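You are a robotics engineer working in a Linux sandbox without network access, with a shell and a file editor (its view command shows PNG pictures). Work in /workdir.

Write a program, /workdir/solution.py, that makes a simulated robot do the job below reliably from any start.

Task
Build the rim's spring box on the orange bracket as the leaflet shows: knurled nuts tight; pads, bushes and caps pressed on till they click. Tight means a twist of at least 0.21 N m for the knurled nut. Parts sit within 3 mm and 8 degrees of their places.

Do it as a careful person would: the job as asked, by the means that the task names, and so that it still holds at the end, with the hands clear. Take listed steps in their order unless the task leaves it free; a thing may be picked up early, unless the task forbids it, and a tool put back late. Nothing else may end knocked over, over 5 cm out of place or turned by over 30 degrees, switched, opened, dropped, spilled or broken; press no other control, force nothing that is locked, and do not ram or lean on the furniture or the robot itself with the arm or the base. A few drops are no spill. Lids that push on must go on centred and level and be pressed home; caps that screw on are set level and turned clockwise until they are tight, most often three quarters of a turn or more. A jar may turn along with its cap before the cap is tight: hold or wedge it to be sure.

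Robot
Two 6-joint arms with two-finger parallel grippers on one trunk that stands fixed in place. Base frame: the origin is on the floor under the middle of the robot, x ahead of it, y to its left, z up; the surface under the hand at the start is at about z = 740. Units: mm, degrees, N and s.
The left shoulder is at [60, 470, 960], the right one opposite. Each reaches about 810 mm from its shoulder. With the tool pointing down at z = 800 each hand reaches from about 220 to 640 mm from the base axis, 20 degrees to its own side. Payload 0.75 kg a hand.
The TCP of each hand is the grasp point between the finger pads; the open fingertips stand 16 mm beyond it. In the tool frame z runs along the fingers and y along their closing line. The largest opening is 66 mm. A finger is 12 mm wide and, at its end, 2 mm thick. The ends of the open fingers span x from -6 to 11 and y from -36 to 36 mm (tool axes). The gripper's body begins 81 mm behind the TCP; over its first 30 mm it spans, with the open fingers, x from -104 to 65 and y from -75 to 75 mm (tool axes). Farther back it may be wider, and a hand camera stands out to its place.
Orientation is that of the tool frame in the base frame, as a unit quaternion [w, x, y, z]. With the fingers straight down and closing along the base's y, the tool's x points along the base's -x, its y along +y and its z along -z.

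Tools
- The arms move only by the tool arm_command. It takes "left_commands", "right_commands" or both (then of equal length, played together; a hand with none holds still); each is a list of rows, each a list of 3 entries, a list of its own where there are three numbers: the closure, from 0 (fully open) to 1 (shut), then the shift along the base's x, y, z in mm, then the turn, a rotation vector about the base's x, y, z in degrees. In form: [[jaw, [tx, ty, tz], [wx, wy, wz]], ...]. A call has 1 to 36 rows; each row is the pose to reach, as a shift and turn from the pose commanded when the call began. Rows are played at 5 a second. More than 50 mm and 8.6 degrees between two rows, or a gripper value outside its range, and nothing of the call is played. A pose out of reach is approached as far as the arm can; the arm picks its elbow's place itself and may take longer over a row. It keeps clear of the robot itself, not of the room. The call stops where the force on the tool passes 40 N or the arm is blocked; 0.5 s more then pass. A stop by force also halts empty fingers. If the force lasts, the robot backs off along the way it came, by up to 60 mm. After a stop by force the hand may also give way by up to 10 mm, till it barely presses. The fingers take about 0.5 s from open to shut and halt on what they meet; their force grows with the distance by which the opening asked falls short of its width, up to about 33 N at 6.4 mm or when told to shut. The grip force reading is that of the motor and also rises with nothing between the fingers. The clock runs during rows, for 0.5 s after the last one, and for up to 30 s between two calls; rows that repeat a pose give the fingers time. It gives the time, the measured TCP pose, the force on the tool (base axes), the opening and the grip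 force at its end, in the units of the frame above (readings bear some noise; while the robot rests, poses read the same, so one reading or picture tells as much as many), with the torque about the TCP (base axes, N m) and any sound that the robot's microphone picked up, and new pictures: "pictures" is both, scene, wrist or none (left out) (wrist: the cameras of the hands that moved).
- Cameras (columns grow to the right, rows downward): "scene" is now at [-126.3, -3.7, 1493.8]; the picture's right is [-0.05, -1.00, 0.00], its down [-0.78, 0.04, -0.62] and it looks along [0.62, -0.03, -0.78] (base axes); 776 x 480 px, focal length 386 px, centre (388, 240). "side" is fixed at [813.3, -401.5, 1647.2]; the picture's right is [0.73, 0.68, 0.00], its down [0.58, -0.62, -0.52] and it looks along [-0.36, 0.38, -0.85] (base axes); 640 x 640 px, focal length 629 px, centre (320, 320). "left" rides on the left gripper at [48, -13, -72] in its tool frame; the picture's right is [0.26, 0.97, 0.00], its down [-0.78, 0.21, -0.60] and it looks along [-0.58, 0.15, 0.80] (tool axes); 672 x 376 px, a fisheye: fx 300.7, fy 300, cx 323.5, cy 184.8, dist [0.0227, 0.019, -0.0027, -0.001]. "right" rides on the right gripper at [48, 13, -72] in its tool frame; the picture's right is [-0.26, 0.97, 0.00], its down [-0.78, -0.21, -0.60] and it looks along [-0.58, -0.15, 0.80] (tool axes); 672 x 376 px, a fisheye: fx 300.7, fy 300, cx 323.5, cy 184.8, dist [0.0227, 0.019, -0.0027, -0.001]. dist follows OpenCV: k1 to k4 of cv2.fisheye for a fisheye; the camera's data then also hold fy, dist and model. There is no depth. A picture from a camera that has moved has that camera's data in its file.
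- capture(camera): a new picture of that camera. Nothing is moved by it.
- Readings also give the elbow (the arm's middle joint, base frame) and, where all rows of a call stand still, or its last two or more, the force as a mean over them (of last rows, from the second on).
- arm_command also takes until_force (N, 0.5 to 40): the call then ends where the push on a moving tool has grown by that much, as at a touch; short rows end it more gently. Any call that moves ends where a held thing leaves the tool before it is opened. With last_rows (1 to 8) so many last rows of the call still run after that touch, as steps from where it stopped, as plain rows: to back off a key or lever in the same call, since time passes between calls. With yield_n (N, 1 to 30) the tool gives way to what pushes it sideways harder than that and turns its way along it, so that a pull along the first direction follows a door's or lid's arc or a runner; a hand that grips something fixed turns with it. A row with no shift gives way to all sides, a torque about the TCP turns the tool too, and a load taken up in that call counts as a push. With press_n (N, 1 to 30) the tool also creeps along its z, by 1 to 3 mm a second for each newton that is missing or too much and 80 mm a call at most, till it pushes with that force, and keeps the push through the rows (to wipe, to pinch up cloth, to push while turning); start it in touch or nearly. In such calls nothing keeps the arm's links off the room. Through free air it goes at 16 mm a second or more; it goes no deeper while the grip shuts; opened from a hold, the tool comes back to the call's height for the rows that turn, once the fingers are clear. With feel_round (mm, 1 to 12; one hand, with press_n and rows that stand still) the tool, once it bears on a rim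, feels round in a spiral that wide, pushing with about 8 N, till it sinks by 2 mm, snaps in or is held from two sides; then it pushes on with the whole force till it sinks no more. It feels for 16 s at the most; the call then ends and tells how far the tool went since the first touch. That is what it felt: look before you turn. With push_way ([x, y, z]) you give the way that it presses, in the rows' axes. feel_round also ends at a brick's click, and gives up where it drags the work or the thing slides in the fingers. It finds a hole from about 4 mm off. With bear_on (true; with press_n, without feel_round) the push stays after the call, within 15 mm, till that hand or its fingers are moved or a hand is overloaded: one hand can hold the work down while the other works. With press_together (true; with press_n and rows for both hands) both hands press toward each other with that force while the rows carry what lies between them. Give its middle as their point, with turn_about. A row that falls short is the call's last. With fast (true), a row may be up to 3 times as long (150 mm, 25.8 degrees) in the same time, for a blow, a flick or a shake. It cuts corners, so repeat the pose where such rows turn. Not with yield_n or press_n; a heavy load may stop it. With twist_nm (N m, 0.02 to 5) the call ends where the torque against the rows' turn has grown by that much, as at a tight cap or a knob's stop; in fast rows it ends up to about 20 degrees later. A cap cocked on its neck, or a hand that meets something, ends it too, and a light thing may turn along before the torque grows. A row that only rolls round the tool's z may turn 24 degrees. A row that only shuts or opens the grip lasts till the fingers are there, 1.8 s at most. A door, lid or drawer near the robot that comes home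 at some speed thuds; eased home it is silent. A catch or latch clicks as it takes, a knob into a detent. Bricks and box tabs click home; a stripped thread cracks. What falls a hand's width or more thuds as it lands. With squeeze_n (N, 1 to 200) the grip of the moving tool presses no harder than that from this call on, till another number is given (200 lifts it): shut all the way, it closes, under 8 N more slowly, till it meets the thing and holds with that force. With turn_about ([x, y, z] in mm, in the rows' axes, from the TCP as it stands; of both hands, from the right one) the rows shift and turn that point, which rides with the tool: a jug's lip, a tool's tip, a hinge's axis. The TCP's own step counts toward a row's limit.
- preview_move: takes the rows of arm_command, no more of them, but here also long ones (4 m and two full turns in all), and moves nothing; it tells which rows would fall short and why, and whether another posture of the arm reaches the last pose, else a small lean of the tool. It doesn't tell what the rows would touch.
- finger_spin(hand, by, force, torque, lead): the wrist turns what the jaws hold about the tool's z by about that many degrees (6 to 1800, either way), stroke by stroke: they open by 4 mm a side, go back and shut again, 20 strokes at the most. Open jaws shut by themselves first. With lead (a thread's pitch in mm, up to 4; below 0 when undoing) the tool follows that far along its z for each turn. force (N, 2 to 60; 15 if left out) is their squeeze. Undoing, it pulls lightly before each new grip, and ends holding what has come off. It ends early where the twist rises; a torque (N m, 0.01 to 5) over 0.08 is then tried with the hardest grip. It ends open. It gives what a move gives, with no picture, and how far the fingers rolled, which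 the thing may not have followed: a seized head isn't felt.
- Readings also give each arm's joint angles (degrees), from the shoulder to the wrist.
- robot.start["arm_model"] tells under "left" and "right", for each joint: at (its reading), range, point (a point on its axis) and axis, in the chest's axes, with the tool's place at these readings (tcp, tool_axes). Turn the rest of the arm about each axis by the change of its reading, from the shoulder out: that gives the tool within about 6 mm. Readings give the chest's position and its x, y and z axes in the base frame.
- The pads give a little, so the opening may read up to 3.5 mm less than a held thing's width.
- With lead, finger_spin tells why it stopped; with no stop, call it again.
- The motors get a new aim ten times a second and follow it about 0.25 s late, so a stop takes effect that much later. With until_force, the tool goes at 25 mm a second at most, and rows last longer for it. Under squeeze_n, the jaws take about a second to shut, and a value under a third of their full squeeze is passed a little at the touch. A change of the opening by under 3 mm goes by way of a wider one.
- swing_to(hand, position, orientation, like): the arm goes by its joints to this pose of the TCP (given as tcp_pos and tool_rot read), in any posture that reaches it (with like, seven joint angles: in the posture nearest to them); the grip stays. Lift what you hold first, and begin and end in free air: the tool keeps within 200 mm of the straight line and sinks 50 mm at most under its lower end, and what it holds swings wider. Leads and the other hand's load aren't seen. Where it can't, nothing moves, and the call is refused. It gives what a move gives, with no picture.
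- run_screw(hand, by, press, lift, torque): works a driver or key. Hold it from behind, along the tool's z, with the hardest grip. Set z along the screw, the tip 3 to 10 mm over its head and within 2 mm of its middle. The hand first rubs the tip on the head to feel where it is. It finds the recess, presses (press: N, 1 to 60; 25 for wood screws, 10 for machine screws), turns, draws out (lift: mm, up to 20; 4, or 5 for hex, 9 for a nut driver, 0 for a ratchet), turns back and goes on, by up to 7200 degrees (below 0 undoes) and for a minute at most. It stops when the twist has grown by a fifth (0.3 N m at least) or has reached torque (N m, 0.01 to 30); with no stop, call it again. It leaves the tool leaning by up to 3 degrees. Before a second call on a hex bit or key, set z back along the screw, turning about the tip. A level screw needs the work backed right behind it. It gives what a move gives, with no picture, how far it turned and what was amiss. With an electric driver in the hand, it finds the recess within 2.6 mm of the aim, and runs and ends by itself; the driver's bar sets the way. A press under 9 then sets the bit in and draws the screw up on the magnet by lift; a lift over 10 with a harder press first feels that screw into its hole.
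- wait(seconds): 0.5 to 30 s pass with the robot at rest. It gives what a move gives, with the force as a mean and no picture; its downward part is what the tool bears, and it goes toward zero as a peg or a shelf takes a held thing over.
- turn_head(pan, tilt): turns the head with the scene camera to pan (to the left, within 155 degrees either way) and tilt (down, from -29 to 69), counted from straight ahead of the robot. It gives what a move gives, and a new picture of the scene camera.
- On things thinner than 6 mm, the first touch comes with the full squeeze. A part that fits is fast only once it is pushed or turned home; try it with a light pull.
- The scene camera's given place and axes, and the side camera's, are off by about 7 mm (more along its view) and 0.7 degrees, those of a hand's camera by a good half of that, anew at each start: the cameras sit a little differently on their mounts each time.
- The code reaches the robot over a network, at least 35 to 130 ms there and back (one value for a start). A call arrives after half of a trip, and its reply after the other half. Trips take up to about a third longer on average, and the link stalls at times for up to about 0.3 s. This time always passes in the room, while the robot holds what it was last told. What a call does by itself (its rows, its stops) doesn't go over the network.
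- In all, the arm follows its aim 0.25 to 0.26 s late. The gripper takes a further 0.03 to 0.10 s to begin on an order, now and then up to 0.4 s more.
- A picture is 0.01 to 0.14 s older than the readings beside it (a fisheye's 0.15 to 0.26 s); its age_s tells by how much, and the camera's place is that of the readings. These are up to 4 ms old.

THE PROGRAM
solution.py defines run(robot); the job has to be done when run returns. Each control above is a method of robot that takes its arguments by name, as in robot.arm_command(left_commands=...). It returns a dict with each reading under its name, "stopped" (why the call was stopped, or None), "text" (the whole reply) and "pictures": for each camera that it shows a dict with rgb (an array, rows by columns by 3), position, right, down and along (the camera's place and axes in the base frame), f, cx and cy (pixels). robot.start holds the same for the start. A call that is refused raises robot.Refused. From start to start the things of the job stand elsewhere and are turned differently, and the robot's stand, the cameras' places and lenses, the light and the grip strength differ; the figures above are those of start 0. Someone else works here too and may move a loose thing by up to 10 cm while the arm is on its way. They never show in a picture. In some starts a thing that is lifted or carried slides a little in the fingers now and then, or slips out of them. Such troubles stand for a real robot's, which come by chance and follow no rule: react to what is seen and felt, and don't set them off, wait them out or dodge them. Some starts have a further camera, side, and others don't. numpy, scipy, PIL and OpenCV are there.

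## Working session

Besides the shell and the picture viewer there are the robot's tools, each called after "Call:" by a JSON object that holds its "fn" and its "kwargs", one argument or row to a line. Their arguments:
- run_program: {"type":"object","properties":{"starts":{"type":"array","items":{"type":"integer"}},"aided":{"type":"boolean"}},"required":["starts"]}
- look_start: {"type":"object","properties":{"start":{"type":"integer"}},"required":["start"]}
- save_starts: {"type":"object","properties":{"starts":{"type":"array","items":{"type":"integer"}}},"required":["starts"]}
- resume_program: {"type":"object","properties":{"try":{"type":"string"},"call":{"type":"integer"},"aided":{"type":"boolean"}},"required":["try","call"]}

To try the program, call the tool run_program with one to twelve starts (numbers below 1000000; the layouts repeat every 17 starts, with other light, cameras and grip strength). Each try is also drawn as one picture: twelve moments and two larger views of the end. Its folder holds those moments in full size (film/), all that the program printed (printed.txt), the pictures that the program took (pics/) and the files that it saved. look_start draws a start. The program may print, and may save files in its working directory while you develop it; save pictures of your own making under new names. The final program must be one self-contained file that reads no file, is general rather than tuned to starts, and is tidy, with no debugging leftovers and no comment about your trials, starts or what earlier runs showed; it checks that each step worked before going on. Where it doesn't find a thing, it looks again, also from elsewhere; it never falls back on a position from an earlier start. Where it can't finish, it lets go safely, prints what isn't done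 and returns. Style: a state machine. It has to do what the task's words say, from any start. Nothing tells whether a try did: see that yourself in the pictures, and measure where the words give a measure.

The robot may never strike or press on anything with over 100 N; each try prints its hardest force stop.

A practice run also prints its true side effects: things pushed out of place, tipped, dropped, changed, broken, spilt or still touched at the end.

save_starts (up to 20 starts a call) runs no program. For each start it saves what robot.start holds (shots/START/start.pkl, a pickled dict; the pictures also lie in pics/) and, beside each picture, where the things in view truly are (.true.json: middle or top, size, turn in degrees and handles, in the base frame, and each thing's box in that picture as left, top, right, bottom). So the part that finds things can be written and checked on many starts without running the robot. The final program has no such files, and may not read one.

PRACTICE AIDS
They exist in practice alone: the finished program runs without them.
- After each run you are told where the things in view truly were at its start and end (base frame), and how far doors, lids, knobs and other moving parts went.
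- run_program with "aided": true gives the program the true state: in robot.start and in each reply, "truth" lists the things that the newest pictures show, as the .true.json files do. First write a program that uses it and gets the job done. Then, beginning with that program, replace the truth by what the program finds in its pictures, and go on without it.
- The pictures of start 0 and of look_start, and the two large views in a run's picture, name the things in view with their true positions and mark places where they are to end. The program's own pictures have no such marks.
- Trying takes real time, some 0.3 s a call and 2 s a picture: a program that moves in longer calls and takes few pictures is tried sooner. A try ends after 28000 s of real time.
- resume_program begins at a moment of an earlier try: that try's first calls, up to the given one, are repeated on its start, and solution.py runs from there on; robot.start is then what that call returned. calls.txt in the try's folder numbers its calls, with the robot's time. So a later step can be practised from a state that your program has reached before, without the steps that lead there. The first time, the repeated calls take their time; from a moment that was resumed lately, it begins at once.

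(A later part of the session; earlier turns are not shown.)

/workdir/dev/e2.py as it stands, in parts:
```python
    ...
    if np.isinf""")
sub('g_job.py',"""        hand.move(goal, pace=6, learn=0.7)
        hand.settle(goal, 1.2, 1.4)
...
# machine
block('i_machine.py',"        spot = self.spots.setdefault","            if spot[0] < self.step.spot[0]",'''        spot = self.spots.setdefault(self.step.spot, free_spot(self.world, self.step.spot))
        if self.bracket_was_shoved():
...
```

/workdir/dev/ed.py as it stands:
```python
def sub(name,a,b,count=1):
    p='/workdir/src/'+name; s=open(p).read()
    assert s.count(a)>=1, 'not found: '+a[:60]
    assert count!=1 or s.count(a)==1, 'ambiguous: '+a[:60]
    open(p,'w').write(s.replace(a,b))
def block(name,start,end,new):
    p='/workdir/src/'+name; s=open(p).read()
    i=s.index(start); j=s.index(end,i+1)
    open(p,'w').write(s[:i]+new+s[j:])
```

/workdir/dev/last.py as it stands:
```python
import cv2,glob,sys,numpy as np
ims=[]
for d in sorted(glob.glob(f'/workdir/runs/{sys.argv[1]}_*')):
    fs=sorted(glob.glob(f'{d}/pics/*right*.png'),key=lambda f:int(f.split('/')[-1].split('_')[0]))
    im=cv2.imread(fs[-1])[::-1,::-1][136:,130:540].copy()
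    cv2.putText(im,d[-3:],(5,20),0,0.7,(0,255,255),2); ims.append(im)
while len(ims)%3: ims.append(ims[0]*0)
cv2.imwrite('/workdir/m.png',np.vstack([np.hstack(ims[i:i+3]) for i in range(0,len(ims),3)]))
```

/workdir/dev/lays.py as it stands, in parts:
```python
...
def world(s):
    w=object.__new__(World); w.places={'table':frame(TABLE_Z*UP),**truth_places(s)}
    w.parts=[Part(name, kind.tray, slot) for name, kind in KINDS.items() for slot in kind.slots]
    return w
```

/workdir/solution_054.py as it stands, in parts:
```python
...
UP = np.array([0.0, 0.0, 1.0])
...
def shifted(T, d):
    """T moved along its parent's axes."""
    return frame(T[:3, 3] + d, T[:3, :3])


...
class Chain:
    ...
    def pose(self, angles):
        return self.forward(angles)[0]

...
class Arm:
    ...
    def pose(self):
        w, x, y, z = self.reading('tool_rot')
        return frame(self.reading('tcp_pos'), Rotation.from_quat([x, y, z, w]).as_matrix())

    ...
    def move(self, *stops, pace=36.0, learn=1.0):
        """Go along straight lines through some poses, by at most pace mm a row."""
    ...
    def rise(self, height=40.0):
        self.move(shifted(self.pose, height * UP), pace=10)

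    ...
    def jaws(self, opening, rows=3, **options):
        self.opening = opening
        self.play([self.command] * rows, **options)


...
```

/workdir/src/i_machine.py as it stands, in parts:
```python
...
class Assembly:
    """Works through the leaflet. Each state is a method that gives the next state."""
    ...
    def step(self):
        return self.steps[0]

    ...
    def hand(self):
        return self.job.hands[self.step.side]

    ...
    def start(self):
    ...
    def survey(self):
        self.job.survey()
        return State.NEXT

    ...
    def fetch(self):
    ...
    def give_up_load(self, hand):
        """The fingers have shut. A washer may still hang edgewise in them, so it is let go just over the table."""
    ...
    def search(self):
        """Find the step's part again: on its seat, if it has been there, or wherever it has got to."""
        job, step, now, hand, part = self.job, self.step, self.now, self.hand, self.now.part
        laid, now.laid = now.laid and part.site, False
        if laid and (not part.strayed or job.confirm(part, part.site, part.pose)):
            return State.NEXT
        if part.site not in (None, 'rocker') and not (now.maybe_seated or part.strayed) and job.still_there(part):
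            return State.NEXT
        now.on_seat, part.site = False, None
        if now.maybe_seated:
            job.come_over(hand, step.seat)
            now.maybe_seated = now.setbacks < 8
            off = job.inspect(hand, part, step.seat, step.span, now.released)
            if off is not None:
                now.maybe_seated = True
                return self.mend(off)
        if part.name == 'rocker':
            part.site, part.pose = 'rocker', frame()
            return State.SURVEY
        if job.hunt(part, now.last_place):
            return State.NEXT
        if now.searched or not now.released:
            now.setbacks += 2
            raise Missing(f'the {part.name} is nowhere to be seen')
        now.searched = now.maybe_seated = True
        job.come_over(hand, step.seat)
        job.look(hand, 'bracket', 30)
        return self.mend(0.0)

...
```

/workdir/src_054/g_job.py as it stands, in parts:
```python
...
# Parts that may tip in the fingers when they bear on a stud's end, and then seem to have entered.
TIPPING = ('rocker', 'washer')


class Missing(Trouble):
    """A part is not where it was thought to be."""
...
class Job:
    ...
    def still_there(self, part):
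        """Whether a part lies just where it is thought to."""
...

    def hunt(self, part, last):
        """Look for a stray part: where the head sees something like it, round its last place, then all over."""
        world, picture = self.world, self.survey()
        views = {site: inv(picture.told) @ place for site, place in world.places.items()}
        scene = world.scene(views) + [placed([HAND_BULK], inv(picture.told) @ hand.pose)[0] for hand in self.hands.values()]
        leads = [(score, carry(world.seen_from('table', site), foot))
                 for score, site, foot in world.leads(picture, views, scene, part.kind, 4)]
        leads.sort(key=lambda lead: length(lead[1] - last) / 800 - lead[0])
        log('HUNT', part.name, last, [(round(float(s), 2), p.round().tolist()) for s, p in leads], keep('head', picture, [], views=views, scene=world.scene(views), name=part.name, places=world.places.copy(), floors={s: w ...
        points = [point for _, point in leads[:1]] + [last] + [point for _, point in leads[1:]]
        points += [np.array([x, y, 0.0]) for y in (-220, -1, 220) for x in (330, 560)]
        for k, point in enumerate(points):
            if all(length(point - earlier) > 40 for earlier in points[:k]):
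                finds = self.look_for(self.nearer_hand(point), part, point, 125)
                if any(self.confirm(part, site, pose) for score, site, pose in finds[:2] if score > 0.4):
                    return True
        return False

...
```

Call:
{"fn": "run_program", "kwargs": {
  "starts": [230,231,232,233,234,235,236,237,238,239,240,241]
}}

```text
start 230: the program ran to its end; ended at 1686 s after 989 calls; force stops 0; side effects: none; picture: runs/055_start230/film.png
truly, at the start (base frame, mm): rim bracket middle [550.0, 27.0, 794.0], turned -92.0 degrees; rocker plate middle [668.0, 248.0, 754.0], turned -99.0 degrees; hinge pin middle [667.0, -245.0, 770.0], turned -10.0 degrees; spring cup middle [485.0, 297.0, 757.0], turned -91.0 degrees; coil spring middle [574.0, -157.0, 774.0], turned -93.0 degrees; spring keeper middle [568.0, -257.0, 758.0], turned -93.0 degrees; keeper washer middle [521.0, -154.0, 761.0], turned -93.0 degrees; spring cup middle [484.0, 247.0, 757.0], turned -91.0 degrees; coil spring middle [571.0, -207.0, 774.0], turned -23.0 degrees; spring keeper middle [565.0, -307.0, 758.0], turned -93.0 degrees; keeper washer middle [518.0, -204.0, 761.0], turned -93.0 degrees; pin cap middle [689.0, -127.0, 770.0], turned -10.0 degrees; bump pad middle [434.0, 348.0, 760.0], turned -91.0 degrees; mounting bush middle [432.0, 248.0, 759.0], turned -91.0 degrees; knurled nut middle [515.0, -254.0, 758.0], turned -93.0 degrees; thread cap middle [466.0, -201.0, 759.0], turned -93.0 degrees
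truly, at the end (base frame, mm): rim bracket middle [296.0, -33.0, 794.0], turned -96.0 degrees; rocker plate middle [300.0, -32.0, 775.0], turned -96.0 degrees; hinge pin middle [245.0, -26.0, 771.0], turned -6.0 degrees; spring cup middle [315.0, -63.0, 770.0], turned -121.0 degrees; coil spring middle [321.0, -6.0, 790.0], turned -83.0 degrees; spring keeper middle [321.0, -7.0, 814.0], turned -67.0 degrees; keeper washer middle [321.0, -7.0, 822.0], turned -123.0 degrees; spring cup middle [321.0, -6.0, 770.0], turned -14.0 degrees; coil spring middle [314.0, -63.0, 790.0], turned -3.0 degrees; spring keeper middle [315.0, -62.0, 814.0], turned -58.0 degrees; keeper washer middle [315.0, -62.0, 822.0], turned -130.0 degrees; pin cap middle [252.0, 38.0, 771.0], turned -6.0 degrees; bump pad middle [351.0, -68.0, 753.0], turned 108.0 degrees; mounting bush middle [333.0, -111.0, 748.0], turned -114.0 degrees; knurled nut middle [320.0, -7.0, 829.0], turned -127.0 degrees; thread cap middle [320.0, -7.0, 846.0], turned -71.0 degrees

start 231: the program ran to its end; ended at 1787 s after 1055 calls; force stops 0; side effects: none; picture: runs/055_start231/film.png
truly, at the start (base frame, mm): rim bracket middle [619.0, 29.0, 794.0], turned -89.0 degrees; rocker plate middle [651.0, 238.0, 754.0], turned -99.0 degrees; hinge pin middle [628.0, -278.0, 770.0], turned 14.0 degrees; spring cup middle [483.0, 246.0, 757.0], turned -95.0 degrees; coil spring middle [482.0, -114.0, 774.0], turned -80.0 degrees; spring keeper middle [499.0, -212.0, 758.0], turned -80.0 degrees; keeper washer middle [430.0, -123.0, 761.0], turned -80.0 degrees; spring cup middle [479.0, 197.0, 757.0], turned -95.0 degrees; coil spring middle [490.0, -163.0, 774.0], turned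 -10.0 degrees; spring keeper middle [507.0, -262.0, 758.0], turned -80.0 degrees; keeper washer middle [438.0, -172.0, 761.0], turned -80.0 degrees; pin cap middle [600.0, -162.0, 770.0], turned 14.0 degrees; bump pad middle [435.0, 300.0, 760.0], turned -95.0 degrees; mounting bush middle [427.0, 201.0, 759.0], turned -95.0 degrees; knurled nut middle [447.0, -221.0, 758.0], turned -80.0 degrees; thread cap middle [387.0, -181.0, 759.0], turned -80.0 degrees
truly, at the end (base frame, mm): rim bracket middle [298.0, -15.0, 794.0], turned -92.0 degrees; rocker plate middle [303.0, -16.0, 775.0], turned -93.0 degrees; hinge pin middle [248.0, -11.0, 771.0], turned -2.0 degrees; spring cup middle [318.0, -44.0, 770.0], turned -123.0 degrees; coil spring middle [320.0, 11.0, 790.0], turned -79.0 degrees; spring keeper middle [320.0, 11.0, 814.0], turned -67.0 degrees; keeper washer middle [321.0, 12.0, 822.0], turned -126.0 degrees; spring cup middle [320.0, 12.0, 770.0], turned -12.0 degrees; coil spring middle [318.0, -44.0, 790.0], turned 6.0 degrees; spring keeper middle [318.0, -44.0, 814.0], turned -56.0 degrees; keeper washer middle [318.0, -44.0, 822.0], turned -140.0 degrees; pin cap middle [250.0, 53.0, 771.0], turned -2.0 degrees; bump pad middle [354.0, -48.0, 753.0], turned 100.0 degrees; mounting bush middle [339.0, -91.0, 748.0], turned -124.0 degrees; knurled nut middle [321.0, 12.0, 829.0], turned -105.0 degrees; thread cap middle [321.0, 12.0, 846.0], turned -56.0 degrees
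Setback in FIT: the washer has left the fingers
Setback in FETCH: the nut is not where it was

start 232: the program ran to its end; ended at 2144 s after 1170 calls; force stops 0; side effects: none; picture: runs/055_start232/film.png
truly, at the start (base frame, mm): rim bracket middle [541.0, 26.0, 794.0], turned -115.0 degrees; rocker plate middle [669.0, 242.0, 754.0], turned -101.0 degrees; hinge pin middle [677.0, -262.0, 770.0], turned -4.0 degrees; spring cup middle [443.0, 305.0, 757.0], turned -80.0 degrees; coil spring middle [493.0, -182.0, 774.0], turned -57.0 degrees; spring keeper middle [548.0, -266.0, 758.0], turned -57.0 degrees; keeper washer middle [449.0, -211.0, 761.0], turned -57.0 degrees; spring cup middle [452.0, 256.0, 757.0], turned -80.0 degrees; coil spring middle [521.0, -224.0, 774.0], turned 13.0 degrees; spring keeper middle [575.0, -308.0, 758.0], turned -57.0 degrees; keeper washer middle [476.0, -253.0, 761.0], turned -57.0 degrees; pin cap middle [686.0, -143.0, 770.0], turned -4.0 degrees; bump pad middle [383.0, 345.0, 760.0], turned -80.0 degrees; mounting bush middle [401.0, 247.0, 759.0], turned -80.0 degrees; knurled nut middle [504.0, -295.0, 758.0], turned -57.0 degrees; thread cap middle [433.0, -282.0, 759.0], turned -57.0 degrees
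truly, at the end (base frame, mm): rim bracket middle [313.0, -26.0, 794.0], turned -94.0 degrees; rocker plate middle [319.0, -27.0, 775.0], turned -94.0 degrees; hinge pin middle [264.0, -21.0, 771.0], turned -4.0 degrees; spring cup middle [333.0, -56.0, 770.0], turned -94.0 degrees; coil spring middle [337.0, 0.0, 790.0], turned -5.0 degrees; spring keeper middle [337.0, 1.0, 814.0], turned -34.0 degrees; keeper washer middle [337.0, 1.0, 822.0], turned 47.0 degrees; spring cup middle [337.0, 0.0, 770.0], turned -18.0 degrees; coil spring middle [333.0, -56.0, 790.0], turned -96.0 degrees; spring keeper middle [333.0, -56.0, 814.0], turned -25.0 degrees; keeper washer middle [334.0, -55.0, 822.0], turned 49.0 degrees; pin cap middle [269.0, 44.0, 771.0], turned -4.0 degrees; bump pad middle [369.0, -60.0, 753.0], turned 164.0 degrees; mounting bush middle [353.0, -103.0, 748.0], turned -99.0 degrees; knurled nut middle [337.0, 0.0, 829.0], turned -11.0 degrees; thread cap middle [337.0, 0.0, 846.0], turned -21.0 degrees
Setback in FIT: the right arm was stopped in row 1 (right hand): the held thing left the tool; the commanded pose is now the measured one
Setback in SEARCH: the spring is nowhere to be seen
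Setback in SEARCH: the spring is nowhere to be seen
Setback in FIT: the right arm was stopped in row 11 (right hand): the held thing left the tool; the commanded pose is now the measured one
Setback in REGRASP: the spring is not where it was
Setback in FIT: the right arm was stopped in row 13 (right hand): the held thing left the tool; the commanded pose is now the measured one

start 233: the program ran to its end; ended at 1566 s after 763 calls; force stops 0; side effects: none; picture: runs/055_start233/film.png
truly, at the start (base frame, mm): rim bracket middle [533.0, 8.0, 794.0], turned -94.0 degrees; rocker plate middle [649.0, 204.0, 754.0], turned -98.0 degrees; hinge pin middle [696.0, -285.0, 770.0], turned -3.0 degrees; spring cup middle [510.0, 272.0, 757.0], turned -92.0 degrees; coil spring middle [514.0, -142.0, 774.0], turned -85.0 degrees; spring keeper middle [524.0, -242.0, 758.0], turned -85.0 degrees; keeper washer middle [461.0, -147.0, 761.0], turned -85.0 degrees; spring cup middle [508.0, 222.0, 757.0], turned -92.0 degrees; coil spring middle [519.0, -192.0, 774.0], turned -15.0 degrees; spring keeper middle [528.0, -291.0, 758.0], turned -85.0 degrees; keeper washer middle [466.0, -197.0, 761.0], turned -85.0 degrees; pin cap middle [702.0, -165.0, 770.0], turned -3.0 degrees; bump pad middle [459.0, 324.0, 760.0], turned -92.0 degrees; mounting bush middle [456.0, 224.0, 759.0], turned -92.0 degrees; knurled nut middle [471.0, -247.0, 758.0], turned -85.0 degrees; thread cap middle [414.0, -202.0, 759.0], turned -85.0 degrees
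truly, at the end (base frame, mm): rim bracket middle [304.0, -2.0, 794.0], turned -89.0 degrees; rocker plate middle [310.0, -2.0, 775.0], turned -89.0 degrees; hinge pin middle [255.0, -1.0, 771.0], turned 1.0 degrees; spring cup middle [326.0, -30.0, 770.0], turned -107.0 degrees; coil spring middle [326.0, 25.0, 791.0], turned -72.0 degrees; spring keeper middle [524.0, -242.0, 758.0], turned -85.0 degrees; keeper washer middle [461.0, -147.0, 761.0], turned -85.0 degrees; spring cup middle [326.0, 26.0, 770.0], turned -9.0 degrees; coil spring middle [520.0, -193.0, 774.0], turned -11.0 degrees; spring keeper middle [528.0, -291.0, 758.0], turned -85.0 degrees; keeper washer middle [466.0, -197.0, 761.0], turned -85.0 degrees; pin cap middle [253.0, 64.0, 771.0], turned 1.0 degrees; bump pad middle [363.0, -30.0, 753.0], turned 120.0 degrees; mounting bush middle [351.0, -75.0, 748.0], turned -106.0 degrees; knurled nut middle [471.0, -247.0, 758.0], turned -85.0 degrees; thread cap middle [414.0, -202.0, 759.0], turned -85.0 degrees
Setback in FIT: the right arm was stopped in row 8 (right hand): the held thing left the tool; the commanded pose is now the measured one
Setback in SEARCH: the spring is nowhere to be seen
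Setback in SEARCH: the spring is nowhere to be seen
Setback in FETCH: the spring is not where it was
Setback in REGRASP: the spring is not where it was
Setback in SEARCH: the spring is nowhere to be seen
Setback in FETCH: the spring is not where it was
Not done, since the spring is not where it was: spring, keeper, keeper, washer, washer, nut, nut, thread cap, thread cap

start 234: the program ran to its end; ended at 1611 s after 971 calls; force stops 0; side effects: none; picture: runs/055_start234/film.png
truly, at the start (base frame, mm): rim bracket middle [585.0, 18.0, 794.0], turned -76.0 degrees; rocker plate middle [679.0, 230.0, 754.0], turned -88.0 degrees; hinge pin middle [704.0, -291.0, 770.0], turned -4.0 degrees; spring cup middle [521.0, 340.0, 757.0], turned -69.0 degrees; coil spring middle [587.0, -183.0, 774.0], turned -94.0 degrees; spring keeper middle [580.0, -283.0, 758.0], turned -94.0 degrees; keeper washer middle [534.0, -179.0, 761.0], turned -94.0 degrees; spring cup middle [539.0, 293.0, 757.0], turned -69.0 degrees; coil spring middle [584.0, -233.0, 774.0], turned -24.0 degrees; spring keeper middle [576.0, -333.0, 758.0], turned -94.0 degrees; keeper washer middle [531.0, -229.0, 761.0], turned -94.0 degrees; pin cap middle [712.0, -171.0, 770.0], turned -4.0 degrees; bump pad middle [455.0, 368.0, 760.0], turned -69.0 degrees; mounting bush middle [490.0, 275.0, 759.0], turned -69.0 degrees; knurled nut middle [527.0, -279.0, 758.0], turned -94.0 degrees; thread cap middle [479.0, -225.0, 759.0], turned -94.0 degrees
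truly, at the end (base frame, mm): rim bracket middle [303.0, -27.0, 794.0], turned -95.0 degrees; rocker plate middle [308.0, -27.0, 775.0], turned -96.0 degrees; hinge pin middle [253.0, -20.0, 771.0], turned -5.0 degrees; spring cup middle [322.0, -57.0, 770.0], turned -109.0 degrees; coil spring middle [328.0, 0.0, 790.0], turned -80.0 degrees; spring keeper middle [327.0, -1.0, 814.0], turned -68.0 degrees; keeper washer middle [328.0, -1.0, 822.0], turned -128.0 degrees; spring cup middle [328.0, -1.0, 770.0], turned -18.0 degrees; coil spring middle [321.0, -57.0, 790.0], turned 3.0 degrees; spring keeper middle [322.0, -57.0, 814.0], turned -58.0 degrees; keeper washer middle [322.0, -56.0, 822.0], turned -129.0 degrees; pin cap middle [259.0, 44.0, 771.0], turned 175.0 degrees; bump pad middle [358.0, -62.0, 753.0], turned 121.0 degrees; mounting bush middle [341.0, -105.0, 748.0], turned -107.0 degrees; knurled nut middle [327.0, -1.0, 829.0], turned -127.0 degrees; thread cap middle [327.0, -1.0, 846.0], turned -70.0 degrees

start 235: the program ran to its end; ended at 1736 s after 1005 calls; force stops 0; side effects: none; picture: runs/055_start235/film.png
truly, at the start (base frame, mm): rim bracket middle [566.0, 16.0, 794.0], turned -78.0 degrees; rocker plate middle [663.0, 244.0, 754.0], turned -107.0 degrees; hinge pin middle [677.0, -278.0, 770.0], turned 9.0 degrees; spring cup middle [500.0, 311.0, 757.0], turned -91.0 degrees; coil spring middle [504.0, -176.0, 774.0], turned -90.0 degrees; spring keeper middle [505.0, -276.0, 758.0], turned -90.0 degrees; keeper washer middle [451.0, -176.0, 761.0], turned -90.0 degrees; spring cup middle [498.0, 261.0, 757.0], turned -91.0 degrees; coil spring middle [504.0, -226.0, 774.0], turned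 -20.0 degrees; spring keeper middle [505.0, -326.0, 758.0], turned -90.0 degrees; keeper washer middle [451.0, -226.0, 761.0], turned -90.0 degrees; pin cap middle [659.0, -160.0, 770.0], turned 9.0 degrees; bump pad middle [449.0, 362.0, 760.0], turned -91.0 degrees; mounting bush middle [446.0, 262.0, 759.0], turned -91.0 degrees; knurled nut middle [452.0, -276.0, 758.0], turned -90.0 degrees; thread cap middle [399.0, -226.0, 759.0], turned -90.0 degrees
truly, at the end (base frame, mm): rim bracket middle [299.0, -12.0, 794.0], turned -92.0 degrees; rocker plate middle [305.0, -11.0, 775.0], turned -92.0 degrees; hinge pin middle [250.0, -8.0, 771.0], turned -2.0 degrees; spring cup middle [320.0, -40.0, 770.0], turned -117.0 degrees; coil spring middle [322.0, 15.0, 790.0], turned -77.0 degrees; spring keeper middle [322.0, 16.0, 814.0], turned -66.0 degrees; keeper washer middle [322.0, 16.0, 822.0], turned -126.0 degrees; spring cup middle [322.0, 16.0, 770.0], turned -15.0 degrees; coil spring middle [320.0, -41.0, 790.0], turned 8.0 degrees; spring keeper middle [320.0, -41.0, 814.0], turned -53.0 degrees; keeper washer middle [320.0, -40.0, 822.0], turned -131.0 degrees; pin cap middle [252.0, 56.0, 771.0], turned -2.0 degrees; bump pad middle [356.0, -44.0, 753.0], turned 106.0 degrees; mounting bush middle [342.0, -87.0, 748.0], turned -116.0 degrees; knurled nut middle [322.0, 15.0, 829.0], turned -104.0 degrees; thread cap middle [322.0, 15.0, 846.0], turned -66.0 degrees

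start 236: the program ran to its end; ended at 1702 s after 1026 calls; force stops 0; side effects: none; picture: runs/055_start236/film.png
truly, at the start (base frame, mm): rim bracket middle [576.0, 31.0, 794.0], turned -82.0 degrees; rocker plate middle [670.0, 260.0, 754.0], turned -81.0 degrees; hinge pin middle [674.0, -270.0, 770.0], turned 16.0 degrees; spring cup middle [472.0, 282.0, 757.0], turned -117.0 degrees; coil spring middle [495.0, -143.0, 774.0], turned -90.0 degrees; spring keeper middle [495.0, -243.0, 758.0], turned -90.0 degrees; keeper washer middle [442.0, -143.0, 761.0], turned -90.0 degrees; spring cup middle [449.0, 238.0, 757.0], turned -117.0 degrees; coil spring middle [495.0, -193.0, 774.0], turned -20.0 degrees; spring keeper middle [496.0, -293.0, 758.0], turned -90.0 degrees; keeper washer middle [442.0, -193.0, 761.0], turned -90.0 degrees; pin cap middle [641.0, -155.0, 770.0], turned 16.0 degrees; bump pad middle [449.0, 351.0, 760.0], turned -117.0 degrees; mounting bush middle [403.0, 262.0, 759.0], turned -117.0 degrees; knurled nut middle [442.0, -243.0, 758.0], turned -90.0 degrees; thread cap middle [390.0, -194.0, 759.0], turned -90.0 degrees
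truly, at the end (base frame, mm): rim bracket middle [302.0, -12.0, 794.0], turned -88.0 degrees; rocker plate middle [307.0, -11.0, 775.0], turned -89.0 degrees; hinge pin middle [252.0, -12.0, 771.0], turned 2.0 degrees; spring cup middle [325.0, -39.0, 770.0], turned -132.0 degrees; coil spring middle [323.0, 17.0, 790.0], turned -65.0 degrees; spring keeper middle [324.0, 17.0, 814.0], turned -53.0 degrees; keeper washer middle [323.0, 17.0, 822.0], turned -120.0 degrees; spring cup middle [323.0, 17.0, 770.0], turned -9.0 degrees; coil spring middle [324.0, -39.0, 790.0], turned 13.0 degrees; spring keeper middle [325.0, -39.0, 814.0], turned -47.0 degrees; keeper washer middle [325.0, -39.0, 822.0], turned -124.0 degrees; pin cap middle [249.0, 53.0, 771.0], turned 2.0 degrees; bump pad middle [361.0, -40.0, 753.0], turned 79.0 degrees; mounting bush middle [350.0, -84.0, 748.0], turned -129.0 degrees; knurled nut middle [323.0, 17.0, 829.0], turned -105.0 degrees; thread cap middle [323.0, 17.0, 846.0], turned -64.0 degrees
Setback in BRING: the bracket is not where it was

start 237: the program ran to its end; ended at 1674 s after 1006 calls; force stops 0; side effects: none; picture: runs/055_start237/film.png
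truly, at the start (base frame, mm): rim bracket middle [531.0, 18.0, 794.0], turned -89.0 degrees; rocker plate middle [664.0, 235.0, 754.0], turned -123.0 degrees; hinge pin middle [601.0, -301.0, 770.0], turned 6.0 degrees; spring cup middle [496.0, 279.0, 757.0], turned -74.0 degrees; coil spring middle [520.0, -194.0, 774.0], turned -100.0 degrees; spring keeper middle [502.0, -293.0, 758.0], turned -100.0 degrees; keeper washer middle [467.0, -185.0, 761.0], turned -100.0 degrees; spring cup middle [509.0, 231.0, 757.0], turned -74.0 degrees; coil spring middle [511.0, -243.0, 774.0], turned -30.0 degrees; spring keeper middle [492.0, -342.0, 758.0], turned -100.0 degrees; keeper washer middle [458.0, -234.0, 761.0], turned -100.0 degrees; pin cap middle [588.0, -182.0, 770.0], turned 6.0 degrees; bump pad middle [432.0, 313.0, 760.0], turned -74.0 degrees; mounting bush middle [459.0, 217.0, 759.0], turned -74.0 degrees; knurled nut middle [449.0, -283.0, 758.0], turned -100.0 degrees; thread cap middle [407.0, -224.0, 759.0], turned -100.0 degrees
truly, at the end (base frame, mm): rim bracket middle [304.0, -23.0, 794.0], turned -95.0 degrees; rocker plate middle [310.0, -23.0, 775.0], turned -95.0 degrees; hinge pin middle [255.0, -17.0, 771.0], turned -5.0 degrees; spring cup middle [323.0, -52.0, 770.0], turned -95.0 degrees; coil spring middle [329.0, 2.0, 790.0], turned -81.0 degrees; spring keeper middle [329.0, 3.0, 814.0], turned -81.0 degrees; keeper washer middle [329.0, 3.0, 822.0], turned -129.0 degrees; spring cup middle [328.0, 3.0, 770.0], turned -18.0 degrees; coil spring middle [324.0, -53.0, 790.0], turned -8.0 degrees; spring keeper middle [324.0, -53.0, 814.0], turned -69.0 degrees; keeper washer middle [324.0, -52.0, 822.0], turned -130.0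 degrees; pin cap middle [260.0, 48.0, 771.0], turned -5.0 degrees; bump pad middle [360.0, -57.0, 753.0], turned 127.0 degrees; mounting bush middle [343.0, -100.0, 748.0], turned -97.0 degrees; knurled nut middle [329.0, 3.0, 829.0], turned -158.0 degrees; thread cap middle [329.0, 3.0, 846.0], turned -73.0 degrees
Setback in BRING: the bracket is not where it was

start 238: the program ran to its end; ended at 1728 s after 1013 calls; force stops 0; side effects: none; picture: runs/055_start238/film.png
truly, at the start (base frame, mm): rim bracket middle [587.0, 13.0, 794.0], turned -82.0 degrees; rocker plate middle [647.0, 245.0, 754.0], turned -95.0 degrees; hinge pin middle [671.0, -267.0, 770.0], turned 0.0 degrees; spring cup middle [471.0, 290.0, 757.0], turned -117.0 degrees; coil spring middle [574.0, -196.0, 774.0], turned -99.0 degrees; spring keeper middle [559.0, -295.0, 758.0], turned -99.0 degrees; keeper washer middle [521.0, -188.0, 761.0], turned -99.0 degrees; spring cup middle [448.0, 245.0, 757.0], turned -117.0 degrees; coil spring middle [566.0, -245.0, 774.0], turned -29.0 degrees; spring keeper middle [551.0, -344.0, 758.0], turned -99.0 degrees; keeper washer middle [514.0, -238.0, 761.0], turned -99.0 degrees; pin cap middle [670.0, -147.0, 770.0], turned 0.0 degrees; bump pad middle [447.0, 358.0, 760.0], turned -117.0 degrees; mounting bush middle [402.0, 269.0, 759.0], turned -117.0 degrees; knurled nut middle [507.0, -287.0, 758.0], turned -99.0 degrees; thread cap middle [463.0, -230.0, 759.0], turned -99.0 degrees
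truly, at the end (base frame, mm): rim bracket middle [312.0, -26.0, 794.0], turned -92.0 degrees; rocker plate middle [317.0, -25.0, 775.0], turned -92.0 degrees; hinge pin middle [262.0, -22.0, 771.0], turned -2.0 degrees; spring cup middle [333.0, -54.0, 770.0], turned -142.0 degrees; coil spring middle [334.0, 2.0, 790.0], turned -77.0 degrees; spring keeper middle [335.0, 2.0, 814.0], turned -55.0 degrees; keeper washer middle [335.0, 2.0, 822.0], turned -127.0 degrees; spring cup middle [334.0, 2.0, 770.0], turned -16.0 degrees; coil spring middle [332.0, -54.0, 790.0], turned 8.0 degrees; spring keeper middle [332.0, -54.0, 814.0], turned -61.0 degrees; keeper washer middle [333.0, -54.0, 822.0], turned -129.0 degrees; pin cap middle [264.0, 42.0, 771.0], turned -2.0 degrees; bump pad middle [369.0, -57.0, 753.0], turned 82.0 degrees; mounting bush middle [355.0, -101.0, 748.0], turned -139.0 degrees; knurled nut middle [334.0, 2.0, 829.0], turned -123.0 degrees; thread cap middle [334.0, 2.0, 846.0], turned -76.0 degrees
Setback in FETCH: the bush is not where it was
Setback in FETCH: the left arm was stopped in row 8 (left hand): the held thing left the tool; the commanded pose is now the measured one

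start 239: the program ran to its end; ended at 1710 s after 1028 calls; force stops 0; side effects: none; picture: runs/055_start239/film.png
truly, at the start (base frame, mm): rim bracket middle [576.0, 32.0, 794.0], turned -97.0 degrees; rocker plate middle [664.0, 211.0, 754.0], turned -83.0 degrees; hinge pin middle [658.0, -282.0, 770.0], turned -22.0 degrees; spring cup middle [486.0, 287.0, 757.0], turned -106.0 degrees; coil spring middle [545.0, -131.0, 774.0], turned -93.0 degrees; spring keeper middle [540.0, -231.0, 758.0], turned -93.0 degrees; keeper washer middle [492.0, -128.0, 761.0], turned -93.0 degrees; spring cup middle [472.0, 239.0, 757.0], turned -106.0 degrees; coil spring middle [542.0, -181.0, 774.0], turned -23.0 degrees; spring keeper middle [537.0, -281.0, 758.0], turned -93.0 degrees; keeper washer middle [489.0, -178.0, 761.0], turned -93.0 degrees; pin cap middle [704.0, -171.0, 770.0], turned -22.0 degrees; bump pad middle [450.0, 349.0, 760.0], turned -106.0 degrees; mounting bush middle [422.0, 253.0, 759.0], turned -106.0 degrees; knurled nut middle [487.0, -228.0, 758.0], turned -93.0 degrees; thread cap middle [438.0, -175.0, 759.0], turned -93.0 degrees
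truly, at the end (base frame, mm): rim bracket middle [298.0, -36.0, 794.0], turned -97.0 degrees; rocker plate middle [302.0, -35.0, 775.0], turned -98.0 degrees; hinge pin middle [248.0, -28.0, 771.0], turned -7.0 degrees; spring cup middle [316.0, -67.0, 770.0], turned -139.0 degrees; coil spring middle [322.0, -10.0, 790.0], turned -82.0 degrees; spring keeper middle [323.0, -10.0, 814.0], turned -69.0 degrees; keeper washer middle [323.0, -11.0, 822.0], turned -129.0 degrees; spring cup middle [323.0, -10.0, 770.0], turned -19.0 degrees; coil spring middle [316.0, -66.0, 790.0], turned 2.0 degrees; spring keeper middle [317.0, -66.0, 814.0], turned -60.0 degrees; keeper washer middle [316.0, -66.0, 822.0], turned -130.0 degrees; pin cap middle [256.0, 36.0, 771.0], turned -7.0 degrees; bump pad middle [352.0, -73.0, 753.0], turned 89.0 degrees; mounting bush middle [334.0, -115.0, 748.0], turned -132.0 degrees; knurled nut middle [323.0, -11.0, 829.0], turned -113.0 degrees; thread cap middle [323.0, -11.0, 846.0], turned -73.0 degrees

start 240: the program ran to its end; ended at 1915 s after 1111 calls; force stops 0; side effects: none; picture: runs/055_start240/film.png
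truly, at the start (base frame, mm): rim bracket middle [532.0, -4.0, 794.0], turned -78.0 degrees; rocker plate middle [666.0, 257.0, 754.0], turned -58.0 degrees; hinge pin middle [695.0, -197.0, 770.0], turned 12.0 degrees; spring cup middle [492.0, 307.0, 757.0], turned -86.0 degrees; coil spring middle [511.0, -158.0, 774.0], turned -89.0 degrees; spring keeper middle [514.0, -258.0, 758.0], turned -89.0 degrees; keeper washer middle [458.0, -160.0, 761.0], turned -89.0 degrees; spring cup middle [495.0, 257.0, 757.0], turned -86.0 degrees; coil spring middle [512.0, -208.0, 774.0], turned -19.0 degrees; spring keeper middle [515.0, -308.0, 758.0], turned -89.0 degrees; keeper washer middle [459.0, -210.0, 761.0], turned -89.0 degrees; pin cap middle [671.0, -79.0, 770.0], turned 12.0 degrees; bump pad middle [437.0, 353.0, 760.0], turned -86.0 degrees; mounting bush middle [443.0, 253.0, 759.0], turned -86.0 degrees; knurled nut middle [461.0, -260.0, 758.0], turned -89.0 degrees; thread cap middle [408.0, -211.0, 759.0], turned -89.0 degrees
truly, at the end (base frame, mm): rim bracket middle [309.0, -2.0, 794.0], turned -90.0 degrees; rocker plate middle [313.0, -1.0, 775.0], turned -91.0 degrees; hinge pin middle [258.0, 0.0, 771.0], turned 0.0 degrees; spring cup middle [330.0, -29.0, 770.0], turned -110.0 degrees; coil spring middle [331.0, 26.0, 790.0], turned -75.0 degrees; spring keeper middle [331.0, 26.0, 814.0], turned -62.0 degrees; keeper washer middle [330.0, 26.0, 822.0], turned -122.0 degrees; spring cup middle [331.0, 27.0, 770.0], turned -12.0 degrees; coil spring middle [329.0, -30.0, 790.0], turned 11.0 degrees; spring keeper middle [330.0, -30.0, 814.0], turned -50.0 degrees; keeper washer middle [330.0, -29.0, 822.0], turned -126.0 degrees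; pin cap middle [258.0, 64.0, 771.0], turned 0.0 degrees; bump pad middle [367.0, -32.0, 753.0], turned 120.0 degrees; mounting bush middle [354.0, -76.0, 748.0], turned -96.0 degrees; knurled nut middle [331.0, 26.0, 829.0], turned -116.0 degrees; thread cap middle [331.0, 26.0, 846.0], turned -68.0 degrees
Setback in BRING: the right arm does not reach
Setback in FETCH: the bush is not where it was

start 241: the program ran to its end; ended at 1609 s after 938 calls; force stops 0; side effects: none; picture: runs/055_start241/film.png
truly, at the start (base frame, mm): rim bracket middle [578.0, 8.0, 794.0], turned -91.0 degrees; rocker plate middle [659.0, 203.0, 754.0], turned -107.0 degrees; hinge pin middle [609.0, -300.0, 770.0], turned 17.0 degrees; spring cup middle [470.0, 271.0, 757.0], turned -63.0 degrees; coil spring middle [427.0, -147.0, 774.0], turned -70.0 degrees; spring keeper middle [460.0, -241.0, 758.0], turned -70.0 degrees; keeper washer middle [377.0, -165.0, 761.0], turned -70.0 degrees; spring cup middle [492.0, 226.0, 757.0], turned -63.0 degrees; coil spring middle [444.0, -194.0, 774.0], turned 0.0 degrees; spring keeper middle [477.0, -288.0, 758.0], turned -70.0 degrees; keeper washer middle [394.0, -212.0, 761.0], turned -70.0 degrees; pin cap middle [573.0, -186.0, 770.0], turned 17.0 degrees; bump pad middle [401.0, 292.0, 760.0], turned -63.0 degrees; mounting bush middle [446.0, 203.0, 759.0], turned -63.0 degrees; knurled nut middle [411.0, -259.0, 758.0], turned -70.0 degrees; thread cap middle [345.0, -230.0, 759.0], turned -70.0 degrees
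truly, at the end (base frame, mm): rim bracket middle [295.0, -23.0, 794.0], turned -94.0 degrees; rocker plate middle [300.0, -23.0, 775.0], turned -94.0 degrees; hinge pin middle [245.0, -17.0, 771.0], turned -4.0 degrees; spring cup middle [314.0, -52.0, 770.0], turned -82.0 degrees; coil spring middle [319.0, 3.0, 790.0], turned -80.0 degrees; spring keeper middle [319.0, 3.0, 814.0], turned -45.0 degrees; keeper washer middle [318.0, 4.0, 822.0], turned -129.0 degrees; spring cup middle [319.0, 4.0, 770.0], turned -6.0 degrees; coil spring middle [314.0, -52.0, 790.0], turned 15.0 degrees; spring keeper middle [315.0, -52.0, 814.0], turned -56.0 degrees; keeper washer middle [314.0, -52.0, 822.0], turned -129.0 degrees; pin cap middle [250.0, 48.0, 771.0], turned 176.0 degrees; bump pad middle [350.0, -57.0, 753.0], turned 145.0 degrees; mounting bush middle [334.0, -100.0, 748.0], turned -82.0 degrees; knurled nut middle [319.0, 4.0, 829.0], turned -123.0 degrees; thread cap middle [319.0, 4.0, 846.0], turned -49.0 degrees
Setback in FETCH: the rocker is not where it was
```

```bash
cd /workdir; python3 dev/last.py 055; cp m.png m1.png; cat runs/055_*/printed.txt | grep -c Perhaps; grep -n turn_head runs/055_start233/calls.txt | tr '\n' ' '; ls runs/055_start233/pics/*scene.png | xargs -n1 basename | tr '\n' ' '
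```

```text
0
5:5 9.0 s turn_head 48:48 61.3 s turn_head 67:67 89.2 s turn_head 165:165 257.2 s turn_head 185:185 288.2 s turn_head 506:506 834.2 s turn_head 553:553 964.0 s turn_head 603:603 1100.2 s turn_head 636:636 1186.2 s turn_head 653:653 1234.7 s turn_head 708:708 1396.1 s turn_head 000_scene.png 006_scene.png 007_scene.png 057_scene.png 058_scene.png 080_scene.png 081_scene.png 195_scene.png 196_scene.png 217_scene.png 218_scene.png 557_scene.png 558_scene.png 606_scene.png 607_scene.png 658_scene.png 659_scene.png 692_scene.png 693_scene.png 709_scene.png 710_scene.png 766_scene.png 767_scene.png 
```

View /workdir/m1.png

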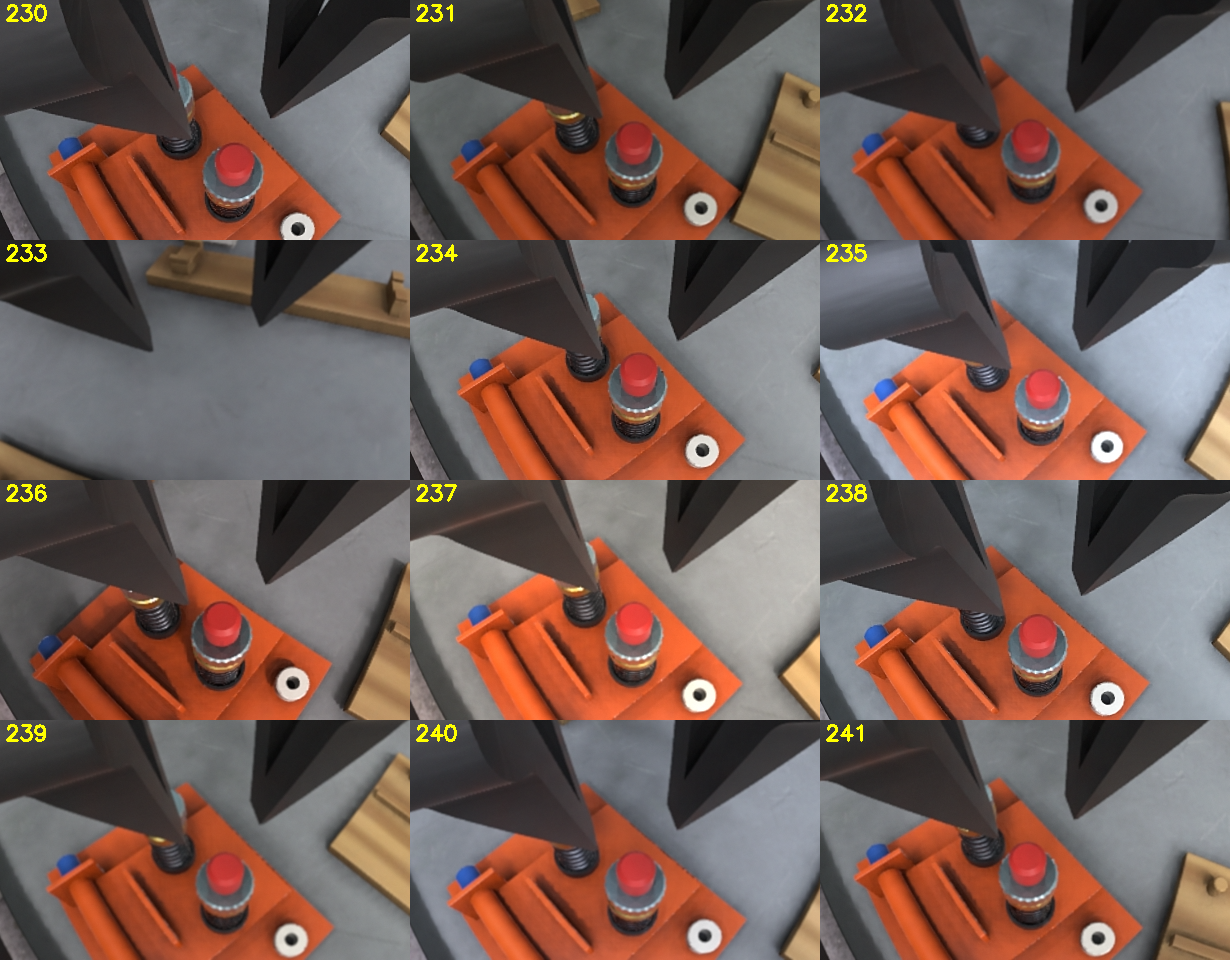

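View /workdir/runs/055_start233/film.png

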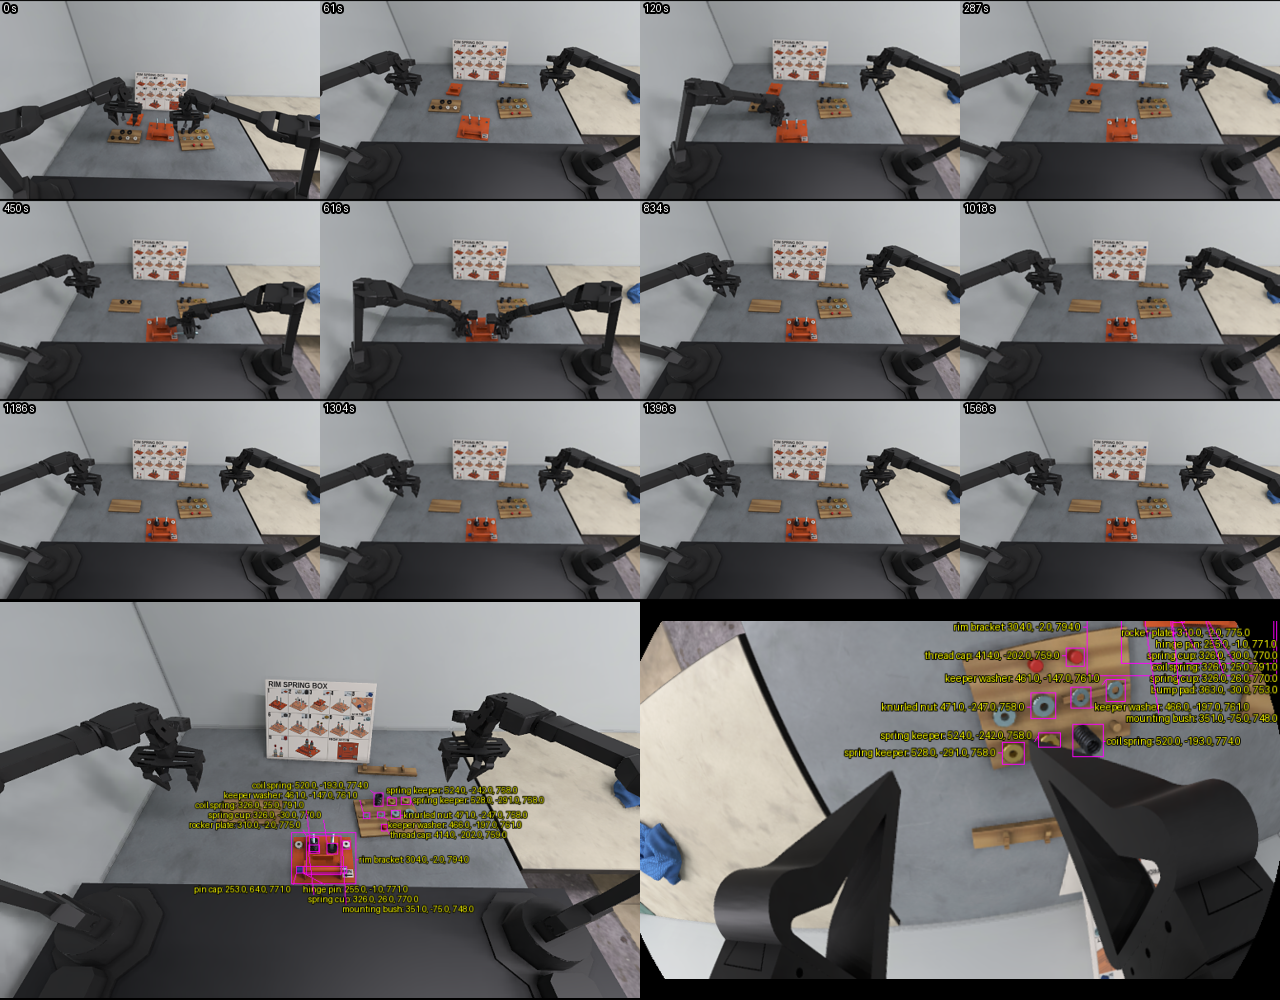

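```bash
cd /workdir/dev && cat > /tmp/e.py <<'E'
import sys; sys.path.insert(0,'.')
from ed import *
sub('g_job.py','''TIPPING = ('rocker', 'washer')
''','''TIPPING = ('rocker', 'washer')
# Parts that are kept on a peg, a rail or cradles, where a hunt over the level faces does not find them.
PERCHED = ('spring', 'washer', 'pin')
''')
sub('g_job.py','''    def hunt(self, part, last):
''','''    def fell_back(self, part):
        """Whether a lost part is back on the perch that it was taken from; notes it if so."""
        part.site, part.pose = part.origin
        if not (part.name in PERCHED and part.site == part.kind.tray and not part.strayed and self.still_there(part)):
            part.site = None
        return part.site is not None

    def hunt(self, part, last):
''')
sub('i_machine.py','''        laid, now.laid = now.laid and part.site, False
''','''        lost, laid, now.laid = part.site is None, now.laid and part.site, False
''')
sub('i_machine.py','''        if job.hunt(part, now.last_place):
''','''        if (lost and job.fell_back(part)) or job.hunt(part, now.last_place):
''')
E
python3 /tmp/e.py; cd ..; rm -rf src_056; cp -r src src_056; python3 build.py solution_056.py; diff solution_054.py solution_056.py
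cat > solution.py <<'E'
import sys; sys.path.insert(0,'/workdir/src')
from i_machine import *
def run(robot):
    a = Assembly(robot); a.start(); a.survey()
    a.steps = [s for s in a.steps if s.name == 'spring']
    part = a.now.part = a.world.part('spring')
    a.step.lift = lambda job, hand: hand.move(shifted(hand.pose, 12 * UP), pace=6)
    a.fetch()
    a.hand.jaws(45); a.hand.rise(45); a.give_up_load(a.hand)
    print('dropped', part.site, a.job.link.latest['time'])
    a.job.hunt = lambda *args: False
    print(a.search(), part.site, part.pose[:3, 3].round(1))
    print(a.fetch(), a.hand.holding)
E
```

```text
2700 lines
1525a1526,1527
> # Parts that are kept on a peg, a rail or cradles, where a hunt over the level faces does not find them.
> PERCHED = ('spring', 'washer', 'pin')
1679a1682,1688
>     def fell_back(self, part):
>         """Whether a lost part is back on the perch that it was taken from; notes it if so."""
>         part.site, part.pose = part.origin
>         if not (part.name in PERCHED and part.site == part.kind.tray and not part.strayed and self.still_there(part)):
>             part.site = None
>         return part.site is not None
> 
2650c2659
<         laid, now.laid = now.laid and part.site, False
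---
>         lost, laid, now.laid = part.site is None, now.laid and part.site, False
2666c2675
<         if job.hunt(part, now.last_place):
---
>         if (lost and job.fell_back(part)) or job.hunt(part, now.last_place):
```

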